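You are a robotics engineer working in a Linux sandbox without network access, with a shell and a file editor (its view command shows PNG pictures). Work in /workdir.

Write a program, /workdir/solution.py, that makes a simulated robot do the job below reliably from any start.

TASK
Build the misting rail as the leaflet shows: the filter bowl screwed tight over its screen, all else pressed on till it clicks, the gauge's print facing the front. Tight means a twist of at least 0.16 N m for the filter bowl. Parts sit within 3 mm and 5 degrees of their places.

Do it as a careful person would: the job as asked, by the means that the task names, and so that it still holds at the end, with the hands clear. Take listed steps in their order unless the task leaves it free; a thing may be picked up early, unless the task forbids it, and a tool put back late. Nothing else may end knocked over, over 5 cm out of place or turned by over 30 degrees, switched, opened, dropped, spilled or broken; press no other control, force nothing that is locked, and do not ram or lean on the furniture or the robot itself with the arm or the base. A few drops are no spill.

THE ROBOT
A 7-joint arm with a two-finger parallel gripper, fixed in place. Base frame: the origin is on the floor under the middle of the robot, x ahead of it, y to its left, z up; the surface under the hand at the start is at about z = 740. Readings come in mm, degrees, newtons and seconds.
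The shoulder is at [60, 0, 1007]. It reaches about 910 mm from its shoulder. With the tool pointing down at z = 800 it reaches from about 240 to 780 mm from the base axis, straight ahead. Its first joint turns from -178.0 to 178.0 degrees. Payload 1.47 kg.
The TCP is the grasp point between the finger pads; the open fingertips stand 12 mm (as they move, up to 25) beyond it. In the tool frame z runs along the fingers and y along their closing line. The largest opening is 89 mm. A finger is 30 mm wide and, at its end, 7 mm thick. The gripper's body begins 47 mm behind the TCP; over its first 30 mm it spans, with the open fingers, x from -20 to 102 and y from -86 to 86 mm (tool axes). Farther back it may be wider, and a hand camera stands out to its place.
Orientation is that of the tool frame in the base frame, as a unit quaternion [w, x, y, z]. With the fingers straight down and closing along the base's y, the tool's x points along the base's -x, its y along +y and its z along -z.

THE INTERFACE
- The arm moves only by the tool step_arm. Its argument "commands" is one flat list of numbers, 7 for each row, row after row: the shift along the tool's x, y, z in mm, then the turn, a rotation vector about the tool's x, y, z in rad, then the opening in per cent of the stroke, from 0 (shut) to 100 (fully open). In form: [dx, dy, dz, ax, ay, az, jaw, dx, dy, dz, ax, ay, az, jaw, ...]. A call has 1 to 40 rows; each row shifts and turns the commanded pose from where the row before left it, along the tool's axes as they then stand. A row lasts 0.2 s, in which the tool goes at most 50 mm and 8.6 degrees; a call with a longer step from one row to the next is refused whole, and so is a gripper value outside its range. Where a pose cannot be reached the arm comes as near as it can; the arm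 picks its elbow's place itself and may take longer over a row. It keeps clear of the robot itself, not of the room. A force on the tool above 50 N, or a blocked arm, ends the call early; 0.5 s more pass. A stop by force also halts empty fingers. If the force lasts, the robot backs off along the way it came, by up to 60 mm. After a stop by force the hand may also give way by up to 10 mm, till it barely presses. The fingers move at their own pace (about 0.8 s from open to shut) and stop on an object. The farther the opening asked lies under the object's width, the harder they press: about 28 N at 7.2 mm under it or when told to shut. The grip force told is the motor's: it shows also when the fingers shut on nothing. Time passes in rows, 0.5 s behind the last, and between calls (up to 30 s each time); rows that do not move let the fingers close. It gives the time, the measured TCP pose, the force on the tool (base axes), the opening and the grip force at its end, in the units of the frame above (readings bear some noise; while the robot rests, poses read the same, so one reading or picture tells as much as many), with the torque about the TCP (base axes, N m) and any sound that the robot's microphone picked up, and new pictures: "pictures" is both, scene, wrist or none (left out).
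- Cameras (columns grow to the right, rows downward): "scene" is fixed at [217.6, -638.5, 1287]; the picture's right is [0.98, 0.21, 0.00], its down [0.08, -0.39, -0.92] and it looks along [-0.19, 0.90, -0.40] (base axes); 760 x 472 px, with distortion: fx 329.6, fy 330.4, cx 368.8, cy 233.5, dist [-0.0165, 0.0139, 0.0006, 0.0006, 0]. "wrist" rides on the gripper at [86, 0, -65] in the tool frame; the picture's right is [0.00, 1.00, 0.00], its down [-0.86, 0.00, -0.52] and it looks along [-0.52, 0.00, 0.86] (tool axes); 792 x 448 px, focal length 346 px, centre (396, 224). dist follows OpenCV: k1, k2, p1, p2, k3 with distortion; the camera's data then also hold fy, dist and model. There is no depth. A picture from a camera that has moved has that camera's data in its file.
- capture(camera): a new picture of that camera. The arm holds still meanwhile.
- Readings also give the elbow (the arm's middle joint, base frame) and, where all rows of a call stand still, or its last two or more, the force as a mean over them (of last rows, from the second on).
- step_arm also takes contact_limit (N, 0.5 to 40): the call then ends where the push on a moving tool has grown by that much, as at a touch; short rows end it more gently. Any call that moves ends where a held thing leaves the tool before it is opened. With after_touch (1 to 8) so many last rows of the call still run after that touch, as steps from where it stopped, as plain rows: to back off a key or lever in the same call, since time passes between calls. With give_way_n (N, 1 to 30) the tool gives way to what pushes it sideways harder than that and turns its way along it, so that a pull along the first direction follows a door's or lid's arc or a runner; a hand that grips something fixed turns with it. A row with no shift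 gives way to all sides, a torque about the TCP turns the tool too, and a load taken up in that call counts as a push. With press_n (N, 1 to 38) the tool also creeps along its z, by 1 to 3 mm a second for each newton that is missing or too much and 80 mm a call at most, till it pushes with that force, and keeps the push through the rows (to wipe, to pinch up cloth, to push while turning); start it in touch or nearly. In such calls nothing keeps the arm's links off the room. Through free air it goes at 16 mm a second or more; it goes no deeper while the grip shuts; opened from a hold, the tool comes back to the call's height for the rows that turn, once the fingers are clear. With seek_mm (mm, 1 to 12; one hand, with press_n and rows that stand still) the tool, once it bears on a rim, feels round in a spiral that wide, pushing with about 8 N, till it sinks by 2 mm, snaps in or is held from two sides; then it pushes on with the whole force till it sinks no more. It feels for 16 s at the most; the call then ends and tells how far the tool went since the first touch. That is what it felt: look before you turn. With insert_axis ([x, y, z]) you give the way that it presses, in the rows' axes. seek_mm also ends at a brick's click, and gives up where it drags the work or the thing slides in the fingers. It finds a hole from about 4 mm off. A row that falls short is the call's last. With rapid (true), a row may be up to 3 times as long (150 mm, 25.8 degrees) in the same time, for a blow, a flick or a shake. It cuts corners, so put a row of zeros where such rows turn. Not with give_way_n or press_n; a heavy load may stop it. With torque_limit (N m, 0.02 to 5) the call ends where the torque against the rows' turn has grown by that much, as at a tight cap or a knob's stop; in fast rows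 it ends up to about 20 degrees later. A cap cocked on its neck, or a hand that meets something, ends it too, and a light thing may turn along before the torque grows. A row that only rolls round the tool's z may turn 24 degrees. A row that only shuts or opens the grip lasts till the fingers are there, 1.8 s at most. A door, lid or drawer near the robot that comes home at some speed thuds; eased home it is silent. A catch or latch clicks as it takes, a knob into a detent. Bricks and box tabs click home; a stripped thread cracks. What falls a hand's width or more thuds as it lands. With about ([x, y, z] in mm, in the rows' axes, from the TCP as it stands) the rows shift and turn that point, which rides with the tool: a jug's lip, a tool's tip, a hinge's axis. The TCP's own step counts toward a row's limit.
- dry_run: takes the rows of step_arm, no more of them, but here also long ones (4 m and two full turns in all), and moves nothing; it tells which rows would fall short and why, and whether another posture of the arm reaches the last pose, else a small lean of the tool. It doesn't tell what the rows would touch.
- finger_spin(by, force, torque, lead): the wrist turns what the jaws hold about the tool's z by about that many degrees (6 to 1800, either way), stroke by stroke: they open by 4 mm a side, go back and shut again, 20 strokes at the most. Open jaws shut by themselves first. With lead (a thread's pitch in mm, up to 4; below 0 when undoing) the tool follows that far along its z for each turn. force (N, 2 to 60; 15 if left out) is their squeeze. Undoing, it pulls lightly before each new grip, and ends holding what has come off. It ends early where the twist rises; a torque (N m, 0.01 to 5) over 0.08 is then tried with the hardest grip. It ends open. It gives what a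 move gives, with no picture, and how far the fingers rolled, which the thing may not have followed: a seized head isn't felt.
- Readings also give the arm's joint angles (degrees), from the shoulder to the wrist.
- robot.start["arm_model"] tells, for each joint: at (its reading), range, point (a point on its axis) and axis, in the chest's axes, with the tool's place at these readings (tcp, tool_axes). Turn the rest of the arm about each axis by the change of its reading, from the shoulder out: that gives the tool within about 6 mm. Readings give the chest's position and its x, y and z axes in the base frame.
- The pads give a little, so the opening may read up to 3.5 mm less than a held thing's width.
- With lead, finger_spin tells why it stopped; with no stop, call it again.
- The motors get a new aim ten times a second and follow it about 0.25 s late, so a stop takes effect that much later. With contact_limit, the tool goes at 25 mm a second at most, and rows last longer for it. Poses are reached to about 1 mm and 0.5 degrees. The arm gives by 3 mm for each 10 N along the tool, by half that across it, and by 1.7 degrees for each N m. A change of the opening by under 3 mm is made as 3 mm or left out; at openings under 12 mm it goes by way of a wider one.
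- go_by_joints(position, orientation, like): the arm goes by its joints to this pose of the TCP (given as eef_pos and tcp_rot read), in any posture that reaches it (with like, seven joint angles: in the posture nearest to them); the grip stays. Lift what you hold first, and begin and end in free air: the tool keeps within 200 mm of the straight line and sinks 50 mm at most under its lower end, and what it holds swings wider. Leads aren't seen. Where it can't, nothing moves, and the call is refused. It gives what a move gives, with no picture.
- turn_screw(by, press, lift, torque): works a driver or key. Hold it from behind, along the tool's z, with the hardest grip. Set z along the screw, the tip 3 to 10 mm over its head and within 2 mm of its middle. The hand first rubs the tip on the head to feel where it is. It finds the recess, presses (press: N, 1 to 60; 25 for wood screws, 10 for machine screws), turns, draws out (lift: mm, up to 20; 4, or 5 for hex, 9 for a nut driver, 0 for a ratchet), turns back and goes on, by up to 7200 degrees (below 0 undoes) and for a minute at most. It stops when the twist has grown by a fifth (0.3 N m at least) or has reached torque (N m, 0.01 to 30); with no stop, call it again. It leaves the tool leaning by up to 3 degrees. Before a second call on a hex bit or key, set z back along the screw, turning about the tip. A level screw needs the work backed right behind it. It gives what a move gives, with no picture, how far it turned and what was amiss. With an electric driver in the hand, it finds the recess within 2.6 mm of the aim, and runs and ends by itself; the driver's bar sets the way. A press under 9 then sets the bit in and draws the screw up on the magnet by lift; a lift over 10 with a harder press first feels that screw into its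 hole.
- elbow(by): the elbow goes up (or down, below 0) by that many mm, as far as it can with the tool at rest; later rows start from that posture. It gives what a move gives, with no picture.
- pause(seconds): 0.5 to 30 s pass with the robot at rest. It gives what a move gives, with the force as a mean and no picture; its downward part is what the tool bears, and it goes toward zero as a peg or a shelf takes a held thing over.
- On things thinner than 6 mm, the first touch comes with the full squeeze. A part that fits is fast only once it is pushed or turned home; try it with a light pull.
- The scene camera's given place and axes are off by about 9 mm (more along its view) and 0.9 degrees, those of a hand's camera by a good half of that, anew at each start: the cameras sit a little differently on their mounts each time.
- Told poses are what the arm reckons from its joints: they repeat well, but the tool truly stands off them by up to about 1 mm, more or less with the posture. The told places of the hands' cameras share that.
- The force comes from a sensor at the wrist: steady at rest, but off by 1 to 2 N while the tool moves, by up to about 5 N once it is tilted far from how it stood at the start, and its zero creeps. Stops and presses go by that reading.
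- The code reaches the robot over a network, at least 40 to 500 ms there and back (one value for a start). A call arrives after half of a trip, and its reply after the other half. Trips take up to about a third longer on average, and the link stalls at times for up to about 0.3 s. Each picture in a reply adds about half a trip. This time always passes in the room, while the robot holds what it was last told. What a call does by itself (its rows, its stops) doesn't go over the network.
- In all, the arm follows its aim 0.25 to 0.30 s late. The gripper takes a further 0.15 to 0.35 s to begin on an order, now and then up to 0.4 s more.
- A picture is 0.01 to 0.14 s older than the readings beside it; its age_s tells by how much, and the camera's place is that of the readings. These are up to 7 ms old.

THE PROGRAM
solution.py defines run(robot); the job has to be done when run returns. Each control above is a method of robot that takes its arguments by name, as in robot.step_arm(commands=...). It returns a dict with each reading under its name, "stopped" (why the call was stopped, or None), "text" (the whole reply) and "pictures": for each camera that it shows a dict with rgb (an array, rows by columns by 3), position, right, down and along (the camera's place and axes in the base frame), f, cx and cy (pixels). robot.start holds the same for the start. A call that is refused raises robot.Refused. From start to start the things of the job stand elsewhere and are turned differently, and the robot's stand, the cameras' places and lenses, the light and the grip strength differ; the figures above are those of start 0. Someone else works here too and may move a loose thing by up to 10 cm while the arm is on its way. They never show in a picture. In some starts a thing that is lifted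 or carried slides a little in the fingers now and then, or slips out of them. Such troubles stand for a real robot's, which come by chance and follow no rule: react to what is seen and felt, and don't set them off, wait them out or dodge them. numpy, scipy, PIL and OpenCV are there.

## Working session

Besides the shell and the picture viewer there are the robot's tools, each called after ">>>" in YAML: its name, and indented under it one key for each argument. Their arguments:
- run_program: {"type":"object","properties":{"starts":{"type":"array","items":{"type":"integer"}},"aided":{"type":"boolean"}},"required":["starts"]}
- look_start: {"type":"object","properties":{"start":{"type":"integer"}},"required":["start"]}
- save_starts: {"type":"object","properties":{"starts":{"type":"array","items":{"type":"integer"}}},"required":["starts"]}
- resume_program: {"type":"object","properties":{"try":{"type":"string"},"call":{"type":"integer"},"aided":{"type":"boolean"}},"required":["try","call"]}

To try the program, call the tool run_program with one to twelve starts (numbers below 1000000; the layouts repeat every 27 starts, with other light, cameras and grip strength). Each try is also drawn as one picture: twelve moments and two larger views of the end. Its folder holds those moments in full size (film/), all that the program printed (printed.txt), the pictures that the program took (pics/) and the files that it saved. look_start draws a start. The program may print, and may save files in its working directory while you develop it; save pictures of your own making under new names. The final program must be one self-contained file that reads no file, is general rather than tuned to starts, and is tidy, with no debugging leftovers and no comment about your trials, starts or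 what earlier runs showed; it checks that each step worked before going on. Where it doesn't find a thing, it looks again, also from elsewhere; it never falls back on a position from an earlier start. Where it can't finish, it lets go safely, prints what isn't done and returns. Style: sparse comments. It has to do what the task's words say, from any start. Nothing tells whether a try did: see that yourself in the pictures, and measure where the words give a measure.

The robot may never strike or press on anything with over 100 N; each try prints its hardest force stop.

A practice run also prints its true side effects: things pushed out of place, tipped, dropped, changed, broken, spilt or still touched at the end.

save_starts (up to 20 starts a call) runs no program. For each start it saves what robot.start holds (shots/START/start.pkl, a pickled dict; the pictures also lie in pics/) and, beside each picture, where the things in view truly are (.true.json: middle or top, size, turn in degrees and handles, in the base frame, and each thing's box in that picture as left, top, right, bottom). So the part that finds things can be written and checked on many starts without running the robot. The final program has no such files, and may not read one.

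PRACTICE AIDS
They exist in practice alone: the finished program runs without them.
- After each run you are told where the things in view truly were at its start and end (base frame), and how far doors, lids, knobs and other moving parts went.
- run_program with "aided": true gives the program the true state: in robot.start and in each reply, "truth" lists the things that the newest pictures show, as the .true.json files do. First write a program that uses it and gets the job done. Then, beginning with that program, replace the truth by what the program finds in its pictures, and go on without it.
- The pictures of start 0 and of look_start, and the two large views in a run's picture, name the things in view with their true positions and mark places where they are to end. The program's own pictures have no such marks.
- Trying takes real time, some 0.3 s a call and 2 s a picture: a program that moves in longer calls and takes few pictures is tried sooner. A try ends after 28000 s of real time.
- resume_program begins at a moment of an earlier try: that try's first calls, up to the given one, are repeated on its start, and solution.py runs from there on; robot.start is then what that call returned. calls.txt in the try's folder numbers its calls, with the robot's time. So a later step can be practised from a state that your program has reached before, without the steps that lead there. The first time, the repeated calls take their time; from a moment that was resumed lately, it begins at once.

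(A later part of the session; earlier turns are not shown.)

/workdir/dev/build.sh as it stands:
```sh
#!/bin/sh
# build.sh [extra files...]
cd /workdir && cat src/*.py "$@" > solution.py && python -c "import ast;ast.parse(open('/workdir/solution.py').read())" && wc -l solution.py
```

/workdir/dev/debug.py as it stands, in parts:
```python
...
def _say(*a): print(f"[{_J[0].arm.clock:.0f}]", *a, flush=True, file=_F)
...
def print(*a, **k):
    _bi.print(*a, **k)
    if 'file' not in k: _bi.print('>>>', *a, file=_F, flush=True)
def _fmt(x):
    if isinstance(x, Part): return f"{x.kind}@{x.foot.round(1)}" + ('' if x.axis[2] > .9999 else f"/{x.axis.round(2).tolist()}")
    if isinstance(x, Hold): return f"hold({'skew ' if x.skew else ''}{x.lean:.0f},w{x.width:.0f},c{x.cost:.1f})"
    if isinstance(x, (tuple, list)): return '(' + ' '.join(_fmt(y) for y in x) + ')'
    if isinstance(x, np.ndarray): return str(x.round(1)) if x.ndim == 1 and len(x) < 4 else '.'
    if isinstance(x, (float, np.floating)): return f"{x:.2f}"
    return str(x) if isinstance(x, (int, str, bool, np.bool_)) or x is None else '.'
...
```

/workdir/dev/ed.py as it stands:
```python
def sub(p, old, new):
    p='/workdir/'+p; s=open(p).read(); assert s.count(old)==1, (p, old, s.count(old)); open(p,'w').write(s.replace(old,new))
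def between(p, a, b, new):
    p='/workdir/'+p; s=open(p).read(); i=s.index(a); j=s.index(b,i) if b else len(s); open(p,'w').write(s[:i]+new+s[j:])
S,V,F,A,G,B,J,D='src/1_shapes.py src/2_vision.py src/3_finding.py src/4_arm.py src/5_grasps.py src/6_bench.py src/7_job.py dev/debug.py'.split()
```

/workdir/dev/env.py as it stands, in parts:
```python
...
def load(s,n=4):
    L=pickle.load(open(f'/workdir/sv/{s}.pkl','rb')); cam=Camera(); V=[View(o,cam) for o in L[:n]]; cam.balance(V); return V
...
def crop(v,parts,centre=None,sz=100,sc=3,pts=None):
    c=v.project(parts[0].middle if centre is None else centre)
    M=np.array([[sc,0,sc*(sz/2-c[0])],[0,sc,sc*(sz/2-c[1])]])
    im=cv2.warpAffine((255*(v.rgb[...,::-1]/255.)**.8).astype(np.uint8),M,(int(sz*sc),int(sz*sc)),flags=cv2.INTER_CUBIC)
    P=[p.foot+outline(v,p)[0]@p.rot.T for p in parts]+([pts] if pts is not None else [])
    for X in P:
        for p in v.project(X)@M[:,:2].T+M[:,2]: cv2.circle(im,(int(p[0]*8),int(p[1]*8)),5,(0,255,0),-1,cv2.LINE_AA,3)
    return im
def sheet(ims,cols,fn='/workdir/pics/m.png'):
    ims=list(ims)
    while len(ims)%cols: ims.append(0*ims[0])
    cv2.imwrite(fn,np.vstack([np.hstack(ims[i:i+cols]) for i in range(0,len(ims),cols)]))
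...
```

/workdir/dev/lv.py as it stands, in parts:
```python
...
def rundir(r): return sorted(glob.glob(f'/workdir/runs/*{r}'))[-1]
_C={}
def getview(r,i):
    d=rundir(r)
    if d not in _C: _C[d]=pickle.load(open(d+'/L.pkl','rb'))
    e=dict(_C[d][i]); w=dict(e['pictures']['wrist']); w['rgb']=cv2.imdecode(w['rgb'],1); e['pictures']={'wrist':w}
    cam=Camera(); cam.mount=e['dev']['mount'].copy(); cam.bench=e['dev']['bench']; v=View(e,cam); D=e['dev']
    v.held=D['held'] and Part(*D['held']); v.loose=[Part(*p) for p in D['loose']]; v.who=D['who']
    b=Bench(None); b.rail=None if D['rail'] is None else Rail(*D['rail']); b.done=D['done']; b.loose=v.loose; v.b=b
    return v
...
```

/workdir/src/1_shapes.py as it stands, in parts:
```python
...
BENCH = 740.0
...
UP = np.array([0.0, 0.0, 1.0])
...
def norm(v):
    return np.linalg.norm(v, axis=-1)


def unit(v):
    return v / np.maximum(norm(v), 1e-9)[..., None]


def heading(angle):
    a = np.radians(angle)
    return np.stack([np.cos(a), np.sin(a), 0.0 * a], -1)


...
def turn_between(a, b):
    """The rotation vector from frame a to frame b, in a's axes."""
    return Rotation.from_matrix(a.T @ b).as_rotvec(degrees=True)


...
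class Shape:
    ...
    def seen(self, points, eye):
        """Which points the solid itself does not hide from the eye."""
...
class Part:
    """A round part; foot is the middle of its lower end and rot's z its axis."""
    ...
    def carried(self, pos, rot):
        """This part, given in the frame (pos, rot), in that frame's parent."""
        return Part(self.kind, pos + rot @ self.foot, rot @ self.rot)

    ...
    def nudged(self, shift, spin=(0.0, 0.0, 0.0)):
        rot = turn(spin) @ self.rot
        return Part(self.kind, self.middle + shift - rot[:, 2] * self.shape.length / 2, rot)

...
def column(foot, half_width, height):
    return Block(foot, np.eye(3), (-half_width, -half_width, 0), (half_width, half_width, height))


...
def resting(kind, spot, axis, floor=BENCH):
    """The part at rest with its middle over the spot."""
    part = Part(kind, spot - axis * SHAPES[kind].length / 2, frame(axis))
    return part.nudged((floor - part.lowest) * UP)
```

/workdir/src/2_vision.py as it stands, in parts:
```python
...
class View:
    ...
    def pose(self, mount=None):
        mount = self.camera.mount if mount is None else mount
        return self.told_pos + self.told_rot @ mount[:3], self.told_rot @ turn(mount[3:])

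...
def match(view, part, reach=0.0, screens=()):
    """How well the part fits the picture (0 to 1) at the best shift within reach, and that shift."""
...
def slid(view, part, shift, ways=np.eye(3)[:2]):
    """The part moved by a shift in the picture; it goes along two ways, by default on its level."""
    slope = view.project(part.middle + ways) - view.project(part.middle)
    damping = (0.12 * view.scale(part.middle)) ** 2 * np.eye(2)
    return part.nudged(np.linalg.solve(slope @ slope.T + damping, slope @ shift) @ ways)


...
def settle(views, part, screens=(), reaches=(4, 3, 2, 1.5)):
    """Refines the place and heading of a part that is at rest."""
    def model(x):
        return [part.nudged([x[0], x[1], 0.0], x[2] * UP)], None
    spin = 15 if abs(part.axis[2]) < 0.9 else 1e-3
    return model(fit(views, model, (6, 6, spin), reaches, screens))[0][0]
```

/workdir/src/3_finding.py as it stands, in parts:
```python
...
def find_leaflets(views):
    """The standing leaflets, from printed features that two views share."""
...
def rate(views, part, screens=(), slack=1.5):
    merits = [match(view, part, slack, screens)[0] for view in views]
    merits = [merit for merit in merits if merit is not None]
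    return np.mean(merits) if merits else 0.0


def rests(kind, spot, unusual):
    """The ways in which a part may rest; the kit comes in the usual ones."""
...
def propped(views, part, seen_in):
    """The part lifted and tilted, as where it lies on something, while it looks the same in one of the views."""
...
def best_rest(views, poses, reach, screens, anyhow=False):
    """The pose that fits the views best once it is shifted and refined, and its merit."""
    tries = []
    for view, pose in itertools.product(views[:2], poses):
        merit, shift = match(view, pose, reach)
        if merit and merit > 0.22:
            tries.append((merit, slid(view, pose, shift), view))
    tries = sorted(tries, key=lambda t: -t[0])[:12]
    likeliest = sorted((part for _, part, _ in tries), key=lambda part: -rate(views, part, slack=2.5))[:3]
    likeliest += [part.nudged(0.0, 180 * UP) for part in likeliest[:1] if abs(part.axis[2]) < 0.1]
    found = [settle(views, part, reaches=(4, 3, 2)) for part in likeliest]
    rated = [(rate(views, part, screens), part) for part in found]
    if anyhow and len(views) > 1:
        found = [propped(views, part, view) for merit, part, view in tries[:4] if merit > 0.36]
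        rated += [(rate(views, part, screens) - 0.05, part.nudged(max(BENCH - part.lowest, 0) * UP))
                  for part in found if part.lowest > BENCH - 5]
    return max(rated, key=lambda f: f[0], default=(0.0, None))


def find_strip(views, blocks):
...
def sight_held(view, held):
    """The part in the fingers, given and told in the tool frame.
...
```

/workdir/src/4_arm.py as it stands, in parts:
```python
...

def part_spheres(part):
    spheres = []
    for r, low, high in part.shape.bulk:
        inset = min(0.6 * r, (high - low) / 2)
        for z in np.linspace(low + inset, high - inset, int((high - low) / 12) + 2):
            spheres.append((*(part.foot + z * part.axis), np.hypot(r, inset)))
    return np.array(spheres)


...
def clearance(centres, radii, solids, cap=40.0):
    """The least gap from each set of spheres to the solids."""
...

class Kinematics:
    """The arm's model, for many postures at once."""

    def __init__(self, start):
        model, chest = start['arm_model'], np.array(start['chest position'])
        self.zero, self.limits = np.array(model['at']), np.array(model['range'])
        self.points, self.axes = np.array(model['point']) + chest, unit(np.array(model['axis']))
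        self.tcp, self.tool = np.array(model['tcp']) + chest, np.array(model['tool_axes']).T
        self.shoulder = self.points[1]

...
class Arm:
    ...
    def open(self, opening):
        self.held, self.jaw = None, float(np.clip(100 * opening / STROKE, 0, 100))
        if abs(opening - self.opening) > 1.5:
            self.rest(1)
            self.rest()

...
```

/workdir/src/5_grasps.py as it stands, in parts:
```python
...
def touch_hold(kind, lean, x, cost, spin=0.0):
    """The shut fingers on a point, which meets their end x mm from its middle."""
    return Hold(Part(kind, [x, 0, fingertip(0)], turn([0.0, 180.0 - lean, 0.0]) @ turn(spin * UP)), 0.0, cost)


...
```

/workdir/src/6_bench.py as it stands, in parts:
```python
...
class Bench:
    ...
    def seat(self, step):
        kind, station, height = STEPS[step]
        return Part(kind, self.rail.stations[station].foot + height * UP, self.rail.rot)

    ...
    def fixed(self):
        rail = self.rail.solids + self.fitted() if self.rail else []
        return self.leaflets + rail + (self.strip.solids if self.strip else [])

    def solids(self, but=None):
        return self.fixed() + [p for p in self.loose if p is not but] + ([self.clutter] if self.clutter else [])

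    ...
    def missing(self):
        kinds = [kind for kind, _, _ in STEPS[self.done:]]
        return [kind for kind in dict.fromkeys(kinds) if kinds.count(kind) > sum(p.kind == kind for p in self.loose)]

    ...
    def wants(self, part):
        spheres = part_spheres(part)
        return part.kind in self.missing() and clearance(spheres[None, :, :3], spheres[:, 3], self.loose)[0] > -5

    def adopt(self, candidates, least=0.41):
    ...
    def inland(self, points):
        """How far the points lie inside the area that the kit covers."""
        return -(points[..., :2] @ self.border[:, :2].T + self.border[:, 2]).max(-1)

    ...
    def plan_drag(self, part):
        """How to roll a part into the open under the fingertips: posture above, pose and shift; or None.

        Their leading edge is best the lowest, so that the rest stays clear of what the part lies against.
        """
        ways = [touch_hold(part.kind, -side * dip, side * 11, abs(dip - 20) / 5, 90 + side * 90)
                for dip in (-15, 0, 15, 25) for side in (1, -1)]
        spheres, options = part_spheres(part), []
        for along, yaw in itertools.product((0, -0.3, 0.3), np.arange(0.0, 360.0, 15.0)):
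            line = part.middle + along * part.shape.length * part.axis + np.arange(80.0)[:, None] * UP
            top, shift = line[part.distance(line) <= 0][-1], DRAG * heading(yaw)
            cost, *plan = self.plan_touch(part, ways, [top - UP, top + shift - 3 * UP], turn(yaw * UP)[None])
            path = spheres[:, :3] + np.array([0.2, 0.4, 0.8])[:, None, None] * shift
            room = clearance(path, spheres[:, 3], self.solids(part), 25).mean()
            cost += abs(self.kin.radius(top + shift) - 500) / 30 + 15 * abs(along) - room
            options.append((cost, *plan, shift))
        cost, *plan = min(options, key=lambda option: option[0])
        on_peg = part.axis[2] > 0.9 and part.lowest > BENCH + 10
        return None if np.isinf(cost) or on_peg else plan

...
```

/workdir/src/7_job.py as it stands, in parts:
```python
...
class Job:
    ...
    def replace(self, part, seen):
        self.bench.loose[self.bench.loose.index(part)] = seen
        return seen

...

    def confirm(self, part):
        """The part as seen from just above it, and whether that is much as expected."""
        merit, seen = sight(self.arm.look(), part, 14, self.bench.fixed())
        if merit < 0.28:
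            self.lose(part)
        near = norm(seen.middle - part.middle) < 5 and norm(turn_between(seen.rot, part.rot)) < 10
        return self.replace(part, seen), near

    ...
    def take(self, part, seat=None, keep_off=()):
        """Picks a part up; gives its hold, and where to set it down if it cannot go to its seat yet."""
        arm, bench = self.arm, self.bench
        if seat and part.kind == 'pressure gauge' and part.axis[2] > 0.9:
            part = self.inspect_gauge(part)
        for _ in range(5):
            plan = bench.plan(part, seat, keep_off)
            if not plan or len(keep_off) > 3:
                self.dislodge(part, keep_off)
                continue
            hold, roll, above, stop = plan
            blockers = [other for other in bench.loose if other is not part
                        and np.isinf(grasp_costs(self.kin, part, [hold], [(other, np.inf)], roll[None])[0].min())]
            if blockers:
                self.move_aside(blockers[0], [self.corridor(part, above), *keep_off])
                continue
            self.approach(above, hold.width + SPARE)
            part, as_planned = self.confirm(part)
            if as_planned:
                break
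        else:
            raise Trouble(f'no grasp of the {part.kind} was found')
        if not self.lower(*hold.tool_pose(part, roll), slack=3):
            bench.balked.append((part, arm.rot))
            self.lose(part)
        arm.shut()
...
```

View /workdir/pics/m.png

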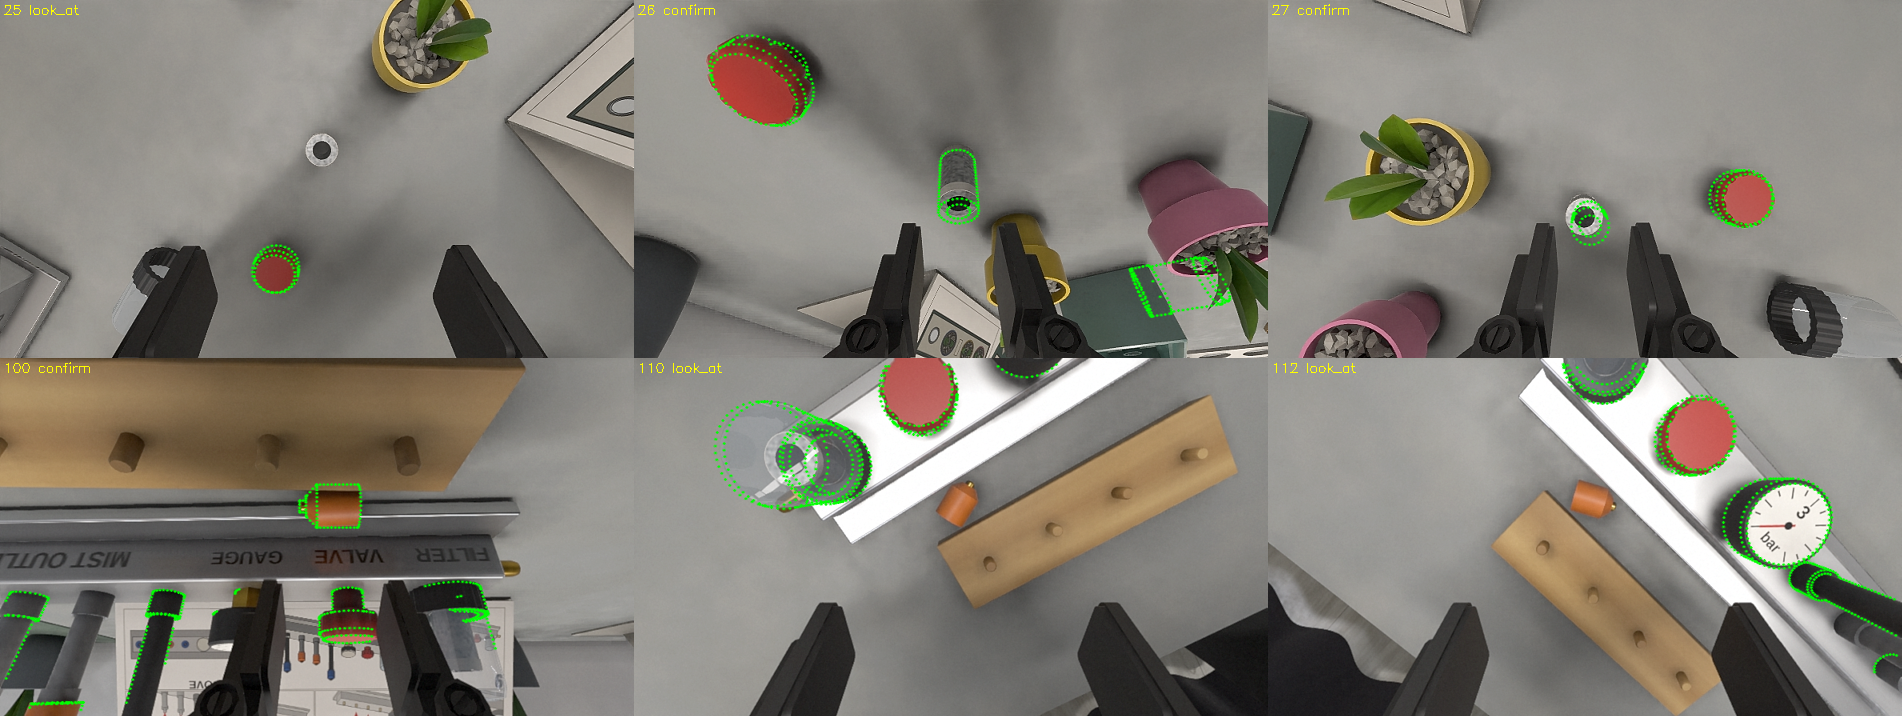

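```bash
cd /workdir && cat > /tmp/e.py <<'EOF'
exec(open('/workdir/dev/ed.py').read())
sub(F, '''        found = [propped(views, part, view) for merit, part, view in tries[:4] if merit > 0.36]
        rated += [(rate(views, part, screens) - 0.05, part.nudged(max(BENCH - part.lowest, 0) * UP))
                  for part in found if part.lowest > BENCH - 5]
''', '''        for part in (propped(views, part, view) for merit, part, view in tries[:4] if merit > 0.36):
            if part.lowest > BENCH - 5:
                doubt = 0.05 if gap_to(part, screens) < 3 else 0.2
                rated.append((rate(views, part, screens) - doubt, part.nudged(max(BENCH - part.lowest, 0) * UP)))
''')
sub(A, '''class Kinematics:
''', '''def gap_to(part, solids):
    spheres = part_spheres(part)
    return clearance(spheres[None, :, :3], spheres[:, 3], solids)[0]


class Kinematics:
''')
sub(B, '''        spheres = part_spheres(part)
        return part.kind in self.missing() and clearance(spheres[None, :, :3], spheres[:, 3], self.loose)[0] > -5
''', '''        return part.kind in self.missing() and gap_to(part, self.loose) > -5
''')
sub(J, '''    def confirm(self, part):
''', '''    def confirm(self, part, slack):
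''')
sub(J, '''        near = norm(seen.middle - part.middle) < 5 and norm(turn_between(seen.rot, part.rot)) < 10
''', '''        near = norm(seen.middle - part.middle) < slack and norm(turn_between(seen.rot, part.rot)) < 2 * slack
''')
sub(J, '''        for _ in range(5):
            plan = bench.plan(part, seat, keep_off)
''', '''        for slack in (5, 5, 7, 9, 12):
            plan = bench.plan(part, seat, keep_off)
''')
sub(J, 'self.confirm(part)', 'self.confirm(part, slack)')
sub(B, '''                for dip in (-15, 0, 15, 25) for side in (1, -1)]
''', '''                for dip in (-15, 0, 15, 25) for side in (1, -1)]
        ways += [touch_hold(part.kind, lean, -11 * np.sign(lean), 12, spin) for lean in (-20, 20, 35) for spin in (90, 270)]
''')
EOF
python /tmp/e.py; cat > /tmp/q.py <<'EOF'
import sys; sys.argv=sys.argv[:1]
exec(open('/workdir/dev/t9.py').read())
r='039_start22'
getview(r,0); n=len(_C[rundir(r)]); v=getview(r,n-1); b=v.b
sv=[getview(r,i) for i in range(13)]
for x in sv: x.camera=v.camera
b.leaflets=find_leaflets(sv); b.strip=find_strip(sv,b.leaflets)
st=pickle.load(open(glob.glob('/workdir/shots/2/start.pkl')[0],'rb')); b.kin=Kinematics(st)
ax=unit(np.array([.47,-.88,0])); part=resting('orange nozzle',np.array([569.3,378.4,0])+13.5*ax,ax)
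b.loose.append(part); b.clutter=column(np.array([-900,-900,740.]),5,5)
t=time.time(); print(b.plan_drag(part),time.time()-t)
r='039_start2'
V=[getview(r,i) for i in (23,24,25)]; b=V[0].b; p=resting('filter screen',np.array([-96.3,582.3,740]),UP)
m,s=best_rest(V,[p,*rests(p.kind,p.foot,True)],20,b.fixed()+b.loose,anyhow=True); print(m,s.foot,s.axis, V[0].camera.mount)
for z in (0,2,4,6): 
    q=settle(V,p.nudged(z*UP)); print(z,q.foot,[round(rate([v],q),2) for v in V])
EOF
python /tmp/q.py
```

```text
[array([ 58.43,  30.22, -22.6 , 112.3 , -42.8 ,  16.51,  80.25]), (array([570.99, 366.49, 784.84]), array([[ 0.82,  0.  ,  0.57],
       [ 0.  , -1.  ,  0.  ],
       [ 0.57,  0.  , -0.82]])), array([ -0., -45.,   0.])] 3.378781318664551
0.8073638003253509 [-95.74 582.4  740.  ] [0. 0. 1.] [-2.84 -1.    0.4   0.39 -0.18  0.17]
0 [-95.73 582.38 740.  ] [np.float64(0.81), np.float64(0.85), np.float64(0.75)]
2 [-95.8 582.4 742. ] [np.float64(0.84), np.float64(0.86), np.float64(0.78)]
4 [-95.92 582.39 744.  ] [np.float64(0.84), np.float64(0.87), np.float64(0.82)]
6 [-96.04 582.33 746.  ] [np.float64(0.84), np.float64(0.88), np.float64(0.83)]
```

```bash
cd /workdir && cat > /tmp/e.py <<'EOF'
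exec(open('/workdir/dev/ed.py').read())
s=open('/workdir/'+A).read()
i=s.index('def part_spheres(part):'); j=s.index('class Kinematics:')
block=s[i:j]; open('/workdir/'+A,'w').write(s[:i]+s[j:])
with open('/workdir/'+S,'a') as f: f.write('\n\n'+block.rstrip('\n')+'\n')
EOF
python /tmp/e.py; cat > dev/x4.py <<'EOF'


_SEEN = set(); _find = Job.find
def _f4(self, kind):
    b = self.bench; part = _find(self, kind)
    if b.done == 0 and not self.setbacks and not b.doubted: _SEEN.clear()
    rng = np.random.default_rng(int(_tm.time() * 1000) % 2 ** 31)
    if b.done not in _SEEN and 'riser' not in kind:
        _SEEN.add(b.done)
        for _ in range(200 * (rng.random() < 0.6)):
            q = part.nudged(rng.uniform(20, 100) * heading(rng.uniform(0, 360)), rng.uniform(-30, 30) * UP)
            if gap_to(q, b.solids(part)) > 25 and b.inland(q.middle) > -20 and b.plan(q, b.seat(b.done)):
                _say('TEST displaces', _fmt(part), _fmt(q)); return self.replace(part, q)
    return part
Job.find = _f4
EOF
dev/build.sh dev/debug.py dev/x4.py
```

```text
2236 solution.py
```

>>> run_program:
  starts: [2,8,11,15,24]

```text
start 2: the program ran to its end; ended at 1156 s after 565 calls; force stops 0; side effects: none; picture: runs/040_start2/film.png
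truly, at the start (base frame, mm): mist manifold middle [301.0, 501.0, 768.0], turned -171.0 degrees; filter screen middle [-11.0, 559.0, 757.0], turned -84.0 degrees; filter bowl middle [68.0, 569.0, 759.0], turned 10.0 degrees; valve wheel middle [-10.0, 621.0, 753.0], turned -34.0 degrees; pressure gauge middle [132.0, 314.0, 755.0], turned 46.0 degrees; long riser middle [321.0, 385.0, 808.0], turned -25.0 degrees; blue nozzle middle [525.0, 478.0, 750.0], turned -87.0 degrees; short riser middle [441.0, 329.0, 788.0], turned -25.0 degrees; orange nozzle middle [580.0, 399.0, 750.0], turned -64.0 degrees; short riser middle [401.0, 347.0, 788.0], turned -25.0 degrees; orange nozzle middle [587.0, 343.0, 750.0], turned -2.0 degrees; long riser middle [361.0, 366.0, 808.0], turned -25.0 degrees; blue nozzle middle [521.0, 295.0, 750.0], turned -18.0 degrees; peg strip middle [381.0, 357.0, 753.0], turned -25.0 degrees; misting rail leaflet middle [378.0, 720.0, 873.0], turned 2.0 degrees
truly, at the end (base frame, mm): mist manifold middle [301.0, 501.0, 768.0], turned -171.0 degrees; filter screen middle [431.0, 520.0, 801.0], turned -124.0 degrees; filter bowl middle [432.0, 521.0, 804.0], turned -26.0 degrees; valve wheel middle [377.0, 513.0, 789.0], turned -4.0 degrees; pressure gauge middle [323.0, 504.0, 791.0], turned -171.0 degrees; long riser middle [149.0, 477.0, 830.0], turned -5.0 degrees; blue nozzle middle [149.0, 477.0, 885.0], turned 142.0 degrees; short riser middle [232.0, 490.0, 810.0], turned 3.0 degrees; orange nozzle middle [191.0, 484.0, 845.0], turned -159.0 degrees; short riser middle [191.0, 483.0, 810.0], turned -6.0 degrees; orange nozzle middle [232.0, 490.0, 845.0], turned -73.0 degrees; long riser middle [274.0, 496.0, 830.0], turned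 -6.0 degrees; blue nozzle middle [274.0, 497.0, 885.0], turned -40.0 degrees; blue seedling pot middle [-160.0, 378.0, 787.0], turned 99.0 degrees
Setback: the filter screen is not where it was seen.
Setback: the pressure gauge is not where it was seen.
Setback: the orange nozzle is not where it was seen.
Setback: the blue nozzle is not where it was seen.
The misting rail is built.

start 8: the program ran to its end; ended at 1337 s after 627 calls; force stops 0; side effects: none; picture: runs/040_start8/film.png
truly, at the start (base frame, mm): mist manifold middle [271.0, 536.0, 768.0], turned 177.0 degrees; filter screen middle [-46.0, 526.0, 757.0], turned -94.0 degrees; filter bowl middle [-9.0, 656.0, 759.0], turned 101.0 degrees; valve wheel middle [87.0, 637.0, 753.0], turned 78.0 degrees; pressure gauge middle [-12.0, 388.0, 755.0], turned 14.0 degrees; long riser middle [179.0, 371.0, 808.0], turned -4.0 degrees; blue nozzle middle [482.0, 433.0, 750.0], turned -97.0 degrees; short riser middle [311.0, 362.0, 788.0], turned -4.0 degrees; orange nozzle middle [524.0, 617.0, 750.0], turned -156.0 degrees; short riser middle [267.0, 365.0, 788.0], turned -4.0 degrees; orange nozzle middle [469.0, 374.0, 750.0], turned 78.0 degrees; long riser middle [223.0, 368.0, 808.0], turned -4.0 degrees; blue nozzle middle [544.0, 478.0, 750.0], turned -108.0 degrees; peg strip middle [245.0, 366.0, 753.0], turned -4.0 degrees; blue seedling pot middle [-210.0, 428.0, 787.0], turned 99.0 degrees; pink seedling pot middle [-225.0, 528.0, 787.0], turned 81.0 degrees
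truly, at the end (base frame, mm): mist manifold middle [271.0, 536.0, 768.0], turned 177.0 degrees; filter screen middle [403.0, 528.0, 801.0], turned -139.0 degrees; filter bowl middle [403.0, 528.0, 804.0], turned -111.0 degrees; valve wheel middle [348.0, 531.0, 789.0], turned 74.0 degrees; pressure gauge middle [293.0, 535.0, 791.0], turned 177.0 degrees; long riser middle [244.0, 538.0, 830.0], turned -7.0 degrees; blue nozzle middle [244.0, 538.0, 885.0], turned -34.0 degrees; short riser middle [202.0, 540.0, 810.0], turned 13.0 degrees; orange nozzle middle [160.0, 543.0, 845.0], turned -151.0 degrees; short riser middle [160.0, 543.0, 810.0], turned -17.0 degrees; orange nozzle middle [202.0, 540.0, 845.0], turned -104.0 degrees; long riser middle [118.0, 545.0, 830.0], turned 13.0 degrees; blue nozzle middle [118.0, 545.0, 885.0], turned 167.0 degrees; peg strip middle [245.0, 367.0, 753.0], turned -4.0 degrees
Setback: the filter bowl is not where it was seen.
Setback: the pressure gauge is not where it was seen.
Setback: the orange nozzle is not where it was seen.
Setback: the blue nozzle is not where it was seen.
Setback: the blue nozzle is not where it was seen.
The misting rail is built.

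start 11: the program ran to its end; ended at 2125 s after 1033 calls; force stops 0; side effects: none; picture: runs/040_start11/film.png
truly, at the start (base frame, mm): mist manifold middle [704.0, 225.0, 768.0], turned -90.0 degrees; filter screen middle [555.0, 351.0, 757.0], turned -143.0 degrees; filter bowl middle [746.0, 513.0, 759.0], turned 144.0 degrees; valve wheel middle [476.0, 528.0, 753.0], turned 25.0 degrees; pressure gauge middle [509.0, 416.0, 755.0], turned -135.0 degrees; long riser middle [517.0, 253.0, 808.0], turned -80.0 degrees; blue nozzle middle [440.0, -33.0, 750.0], turned -139.0 degrees; short riser middle [541.0, 123.0, 788.0], turned -80.0 degrees; orange nozzle middle [640.0, -39.0, 750.0], turned -104.0 degrees; short riser middle [533.0, 167.0, 788.0], turned -80.0 degrees; orange nozzle middle [455.0, 158.0, 750.0], turned 106.0 degrees; long riser middle [525.0, 210.0, 808.0], turned -80.0 degrees; blue nozzle middle [598.0, 198.0, 750.0], turned -95.0 degrees; peg strip middle [529.0, 188.0, 753.0], turned -80.0 degrees
truly, at the end (base frame, mm): mist manifold middle [675.0, 202.0, 768.0], turned -89.0 degrees; filter screen middle [673.0, 333.0, 801.0], turned -140.0 degrees; filter bowl middle [674.0, 334.0, 804.0], turned 47.0 degrees; valve wheel middle [674.0, 279.0, 789.0], turned -10.0 degrees; pressure gauge middle [675.0, 224.0, 791.0], turned -90.0 degrees; long riser middle [677.0, 48.0, 830.0], turned -99.0 degrees; blue nozzle middle [440.0, -33.0, 750.0], turned -139.0 degrees; short riser middle [676.0, 132.0, 810.0], turned -80.0 degrees; orange nozzle middle [671.0, 71.0, 786.0], turned 91.0 degrees; short riser middle [676.0, 90.0, 810.0], turned -98.0 degrees; orange nozzle middle [676.0, 132.0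, 845.0], turned -170.0 degrees; long riser middle [676.0, 174.0, 830.0], turned -90.0 degrees; blue nozzle middle [598.0, 198.0, 750.0], turned -95.0 degrees
Setback: the filter screen is not where it was seen.
Setback: the pressure gauge is not where it was seen.
Setback: the orange nozzle is not where it was seen.
Setback: the orange nozzle is not where it was seen.
Setback: the orange nozzle did not go home.
Setback: the orange nozzle is not where it was seen.
Setback: the orange nozzle was not found.
Setback: the orange nozzle was not found.
Setback: the orange nozzle was not found.
Setback: the orange nozzle was not found.
Setback: the orange nozzle was not found.
Setback: the orange nozzle was not found.
Setback: the orange nozzle was not found.
Not fitted: orange nozzle, blue nozzle, blue nozzle

start 15: the program ran to its end; ended at 1054 s after 524 calls; force stops 0; side effects: none; picture: runs/040_start15/film.png
truly, at the start (base frame, mm): mist manifold middle [666.0, 78.0, 768.0], turned 97.0 degrees; filter screen middle [662.0, 475.0, 757.0], turned 73.0 degrees; filter bowl middle [601.0, 431.0, 767.0], turned -84.0 degrees; valve wheel middle [698.0, 354.0, 753.0], turned -119.0 degrees; pressure gauge middle [613.0, 355.0, 755.0], turned 42.0 degrees; long riser middle [465.0, 215.0, 808.0], turned -92.0 degrees; blue nozzle middle [523.0, 269.0, 750.0], turned 27.0 degrees; short riser middle [460.0, 83.0, 788.0], turned -92.0 degrees; orange nozzle middle [485.0, -53.0, 750.0], turned 172.0 degrees; short riser middle [462.0, 127.0, 788.0], turned -92.0 degrees; orange nozzle middle [417.0, -8.0, 750.0], turned -77.0 degrees; long riser middle [463.0, 171.0, 808.0], turned -92.0 degrees; blue nozzle middle [576.0, 196.0, 750.0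], turned 99.0 degrees; pale slat middle [623.0, -395.0, 747.0], turned 1.0 degrees; pale slat middle [623.0, -445.0, 747.0], turned -1.0 degrees; pale slat middle [623.0, -495.0, 747.0], turned -1.0 degrees
truly, at the end (base frame, mm): mist manifold middle [665.0, 78.0, 768.0], turned 97.0 degrees; filter screen middle [680.0, -52.0, 801.0], turned 21.0 degrees; filter bowl middle [681.0, -53.0, 804.0], turned -124.0 degrees; valve wheel middle [674.0, 2.0, 789.0], turned 158.0 degrees; pressure gauge middle [668.0, 56.0, 791.0], turned 96.0 degrees; long riser middle [662.0, 106.0, 830.0], turned -116.0 degrees; blue nozzle middle [662.0, 106.0, 885.0], turned -176.0 degrees; short riser middle [657.0, 148.0, 810.0], turned -84.0 degrees; orange nozzle middle [657.0, 148.0, 845.0], turned 176.0 degrees; short riser middle [652.0, 190.0, 810.0], turned -106.0 degrees; orange nozzle middle [652.0, 190.0, 845.0], turned -172.0 degrees; long riser middle [647.0, 231.0, 830.0], turned -102.0 degrees; blue nozzle middle [648.0, 231.0, 885.0], turned 128.0 degrees
Setback: the pressure gauge is not where it was seen.
Setback: the orange nozzle is not where it was seen.
Setback: the blue nozzle is not where it was seen.
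The misting rail is built.

start 24: the program ran to its end; ended at 1274 s after 695 calls; force stops 0; side effects: none; picture: runs/040_start24/film.png
truly, at the start (base frame, mm): mist manifold middle [658.0, 203.0, 768.0], turned -82.0 degrees; filter screen middle [479.0, 519.0, 757.0], turned -118.0 degrees; filter bowl middle [637.0, 546.0, 767.0], turned -112.0 degrees; valve wheel middle [598.0, 458.0, 753.0], turned -121.0 degrees; pressure gauge middle [512.0, 355.0, 755.0], turned -60.0 degrees; long riser middle [500.0, 257.0, 808.0], turned -85.0 degrees; blue nozzle middle [442.0, 151.0, 750.0], turned 176.0 degrees; short riser middle [511.0, 125.0, 788.0], turned -85.0 degrees; orange nozzle middle [488.0, 12.0, 750.0], turned -42.0 degrees; short riser middle [507.0, 169.0, 788.0], turned -85.0 degrees; orange nozzle middle [545.0, 63.0, 750.0], turned -132.0 degrees; long riser middle [503.0, 213.0, 808.0], turned -85.0 degrees; blue nozzle middle [756.0, 210.0, 750.0], turned -136.0 degrees; peg strip middle [505.0, 191.0, 753.0], turned -85.0 degrees
truly, at the end (base frame, mm): mist manifold middle [658.0, 203.0, 768.0], turned -82.0 degrees; filter screen middle [638.0, 333.0, 801.0], turned -141.0 degrees; filter bowl middle [639.0, 334.0, 804.0], turned -116.0 degrees; valve wheel middle [647.0, 279.0, 789.0], turned -142.0 degrees; pressure gauge middle [655.0, 225.0, 791.0], turned -81.0 degrees; long riser middle [662.0, 175.0, 830.0], turned -97.0 degrees; blue nozzle middle [662.0, 175.0, 885.0], turned -161.0 degrees; short riser middle [668.0, 134.0, 810.0], turned -87.0 degrees; orange nozzle middle [674.0, 92.0, 845.0], turned -83.0 degrees; short riser middle [674.0, 92.0, 810.0], turned -86.0 degrees; orange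 nozzle middle [668.0, 134.0, 845.0], turned -162.0 degrees; long riser middle [681.0, 51.0, 830.0], turned -108.0 degrees; blue nozzle middle [680.0, 51.0, 885.0], turned 155.0 degrees
Setback: the filter screen is not where it was seen.
Setback: the filter bowl is not where it was seen.
Setback: the valve wheel is not where it was seen.
Setback: the pressure gauge is not where it was seen.
Setback: the orange nozzle is not where it was seen.
Setback: the orange nozzle is not where it was seen.
Setback: the blue nozzle is not where it was seen.
Setback: the blue nozzle is not where it was seen.
The misting rail is built.
```

```bash
cd /workdir && n=$(grep -n "did not go home" runs/040_start11/log.txt | cut -d: -f1); grep -n "" runs/040_start11/log.txt | sed -n "$((n-52)),$((n+16))p" | cut -c1-210
```

```text
135:[894]   bear 0.5: moved [0. 0. 0.] F [ 0.5 -0.1  0.8] 0s
136:[899] plan (orange nozzle@[450.1 197.8 750. ]/[-0.38, 0.93, 0.0] orange nozzle@[677.  132.1 831. ]) -> (hold(60,w20,c1.6) . . None)  
137:[899] TEST displaces orange nozzle@[460.  144.9 750. ]/[-0.32, 0.95, 0.0] orange nozzle@[450.1 197.8 750. ]/[-0.38, 0.93, 0.0]
138:[899] plan (orange nozzle@[450.1 197.8 750. ]/[-0.38, 0.93, 0.0] orange nozzle@[677.  132.1 831. ] ()) -> (hold(60,w20,c1.6) . . None)  
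139:[909] sight  -> (0.00 None) #59 
140:>>> Setback: the orange nozzle is not where it was seen.
141:[948] examine (orange nozzle@[459.3 145.2 750. ]/[-0.27, 0.96, 0.0] 0.67) -> (0.63 orange nozzle@[459.4 145.6 750. ]/[-0.28, 0.96, 0.0]) #65 4s
142:[948] adopt  -> None [] 
143:[948] plan (orange nozzle@[459.4 145.6 750. ]/[-0.28, 0.96, 0.0] orange nozzle@[677.  132.1 831. ] ()) -> (hold(60,w20,c1.6) . . None)  6s
144:[965] sight  -> (0.66 orange nozzle@[459.  146.2 750. ]/[-0.27, 0.96, 0.0]) #66 
145:[977]   shut 20.1
146:[979]   refusal go_by_joints it found no way there; nothing moved [ 38.9  13.3  -4.7 129.  -34.7  53.7 -46.6] [ 34.2   2.3 -19.2 133.2  12.7 -15.7  -9.4]
147:[997]   held #67 m0.58 dmid(tool) [-0.5 -0.2 -0.4] tip -0.0
148:[1000]   held #68 m0.58 dmid(tool) [-0.3 -0.2 -0.3] tip -0.0
149:[1000] sight_support  -> ([-1.1 -0.2  0. ] .)  
150:[1009]   feel True left [-0.2  0.1 18. ] F [-1.  -0.6  1.1]
151:[1013]   bear 5: moved [-1.2 -0.4 -2.8] F [-0.2 -0.3  3.8] 4s
152:[1014]   bear 0: moved [-0.2 -0.1  0.3] F [2.1 0.8 0.7] 1s
153:[1025] caught  -> True z 840.4 
154:[1025]   press from depth allowance 13.4
155:[1032]    ! snap None
156:[1032]   bear 30: moved [ 0.1  0.  -8.6] F [ 0.1  0.4 10.2] 7s
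157:[1035]   LANDED orange nozzle lean 60 err x 0.6 y -0.2 z 1.2
158:[1035]   bear 0.5: moved [0. 0. 0.] F [ 1.2  0.1 -0.4] 0s
159:[1040] plan (orange nozzle@[625.8 -60.  750. ]/[-0.07, -1.0, 0.0] orange nozzle@[677.4  90.1 831. ]) -> (hold(75,w20,c2.7) . . None)  
160:[1040] TEST displaces orange nozzle@[644.3 -26.  750. ]/[-0.25, -0.97, 0.0] orange nozzle@[625.8 -60.  750. ]/[-0.07, -1.0, 0.0]
161:[1040] plan (orange nozzle@[625.8 -60.  750. ]/[-0.07, -1.0, 0.0] orange nozzle@[677.4  90.1 831. ] ()) -> (hold(75,w20,c1.1) . . None)  
162:[1047] sight  -> (0.27 orange nozzle@[641.4 -36.9 750. ]/[-0.24, -0.97, 0.0]) #69 
163:>>> Setback: the orange nozzle is not where it was seen.
164:[1085] examine (orange nozzle@[644.2 -25.7 750. ]/[-0.24, -0.97, 0.0] 0.66) -> (0.69 orange nozzle@[644.1 -25.6 750. ]/[-0.24, -0.97, 0.0]) #75 3s
165:[1085] adopt  -> None [] 
166:[1085] plan (orange nozzle@[644.1 -25.6 750. ]/[-0.24, -0.97, 0.0] orange nozzle@[677.4  90.1 831. ] ()) -> (hold(75,w20,c1.1) . . None)  
167:[1095] sight  -> (0.79 orange nozzle@[644.3 -25.5 750. ]/[-0.24, -0.97, 0.0]) #76 
168:[1107]   shut 20.1
169:[1111]   refusal go_by_joints it found no way there; nothing moved [-13.4  -1.8   2.7 114.   16.2  67.8  86.9] [ -26.9   49.2   17.6   76.6   57.8   87.4 -123.9]
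170:[1131]   held #77 m0.49 dmid(tool) [4.8 0.5 5.3] tip -0.8
171:[1131] sight_support  -> ([-0.1 -1.   0. ] .)  
172:[1140]   feel True left [ 0.1  0.  21.8] F [ 0.3 -0.4  1.2]
173:[1141]   bear 5: moved [ 0.2  0.  -0.1] F [-1.6 -1.2  4.8] 1s
174:[1142]   bear 0: moved [-1.   0.   0.9] F [-0.3 -0.1  0.2] 2s
175:[1148] caught  -> False z 847.0 
176:[1150]   feel False left [ 0.   0.1 -0.5] F [0.5 0.2 0.8]
177:[1158]   feel True left [-0.1  0.1 20.8] F [0.7 0.2 1.3]
178:[1159]   bear 5: moved [ 0.2  0.  -0.2] F [-1.3 -0.8  4.8] 1s
179:[1160]   bear 0: moved [-0.9 -1.   1.1] F [ 0.1 -0.2 -0.2] 1s
180:[1172] caught  -> True z 847.5 
181:[1172]   press from depth allowance 20.5
182:[1182]   bear 30: moved [ -1.7  -4.1 -20.6] F [ 0.  -2.3  3.4] 10s
183:[1183]   LANDED orange nozzle lean 74 err x 5.2 y -2.7 z -2.4
184:[1183]   bear 0.5: moved [0. 0. 0.] F [ 0.1 -1.6 -0.7] 0s
185:[1206] touch ([677.3  89.1 881.8] .) -> None  
186:[1209] press_on_top  -> False  
187:>>> Setback: the orange nozzle did not go home.
188:[1226] locate_rail () -> None [675.9 198.9 270.5] 
189:[1226] plan (orange nozzle@[677.3  89.1 831. ] orange nozzle@[676.9  89.9 831. ] ()) -> (hold(0,w20,c0.7) . . None)  
190:[1236] sight  -> (0.00 None) #80 
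191:>>> Setback: the orange nozzle is not where it was seen.
192:>>> Setback: the orange nozzle was not found.
193:>>> Setback: the orange nozzle was not found.
194:>>> Setback: the orange nozzle was not found.
195:>>> Setback: the orange nozzle was not found.
196:>>> Setback: the orange nozzle was not found.
197:>>> Setback: the orange nozzle was not found.
198:>>> Setback: the orange nozzle was not found.
199:>>> Not fitted: orange nozzle, blue nozzle, blue nozzle
200:[2125] END done 9 cpu 210
```

```bash
cd /workdir && cat > /tmp/q.py <<'EOF'
__name__='x'; exec(open('/workdir/dev/lv.py').read())
r='040_start11'; v=getview(r,77); h=v.held; n=sight_held(v,h)
w=lambda p:p.carried(v.tool_pos,v.tool_rot)
print(h.middle,h.axis,n.middle,n.axis, rate([v],w(h)), rate([v],w(n)))
c=w(h).middle
ims=[crop(v,[],c,140,4),crop(v,[w(h)],c,140,4),crop(v,[w(n)],c,140,4)]
v2=getview(r,76); v3=getview(r,81); v4=getview(r,82)
p=Part('orange nozzle',[671,71,786],np.eye(3))
ims+=[crop(v2,v2.loose[-1:],None,140,4),crop(v3,[],p.foot,140,4),crop(v4,[],p.foot,140,4)]
sheet(ims,3)
part=w(h); closing=v.tool_rot[:,1]; ray=unit(part.middle-v.pose()[0]); print('ray',ray@v.tool_rot)
for d in (-4,0,2,4,6,8,10):
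    ways=np.array([closing,np.cross(closing,ray),ray]); s=part.nudged(d*ray); m,sh=match(v,s,10); s=slid(v,s,sh,ways[:2]); print(d,round(m,2),(s.middle-part.middle)@v.tool_rot)
EOF
python /tmp/q.py
```

```text
[ 4.14  0.   19.6 ] [ 0.97  0.   -0.26] [ 8.99  0.46 24.86] [ 0.96  0.   -0.27] 0.3784661498380406 0.4854873654243067
ray [-0.72  0.01  0.69]
-4 0.42 [ 7.3  -0.02  1.82]
0 0.44 [4.73 0.47 4.92]
2 0.47 [3.29 0.48 6.3 ]
4 0.45 [2.16 0.49 8.02]
6 0.43 [0.72 0.5  9.41]
8 0.38 [-7.03  0.51  4.24]
10 0.45 [-1.76 -0.54 12.59]
```

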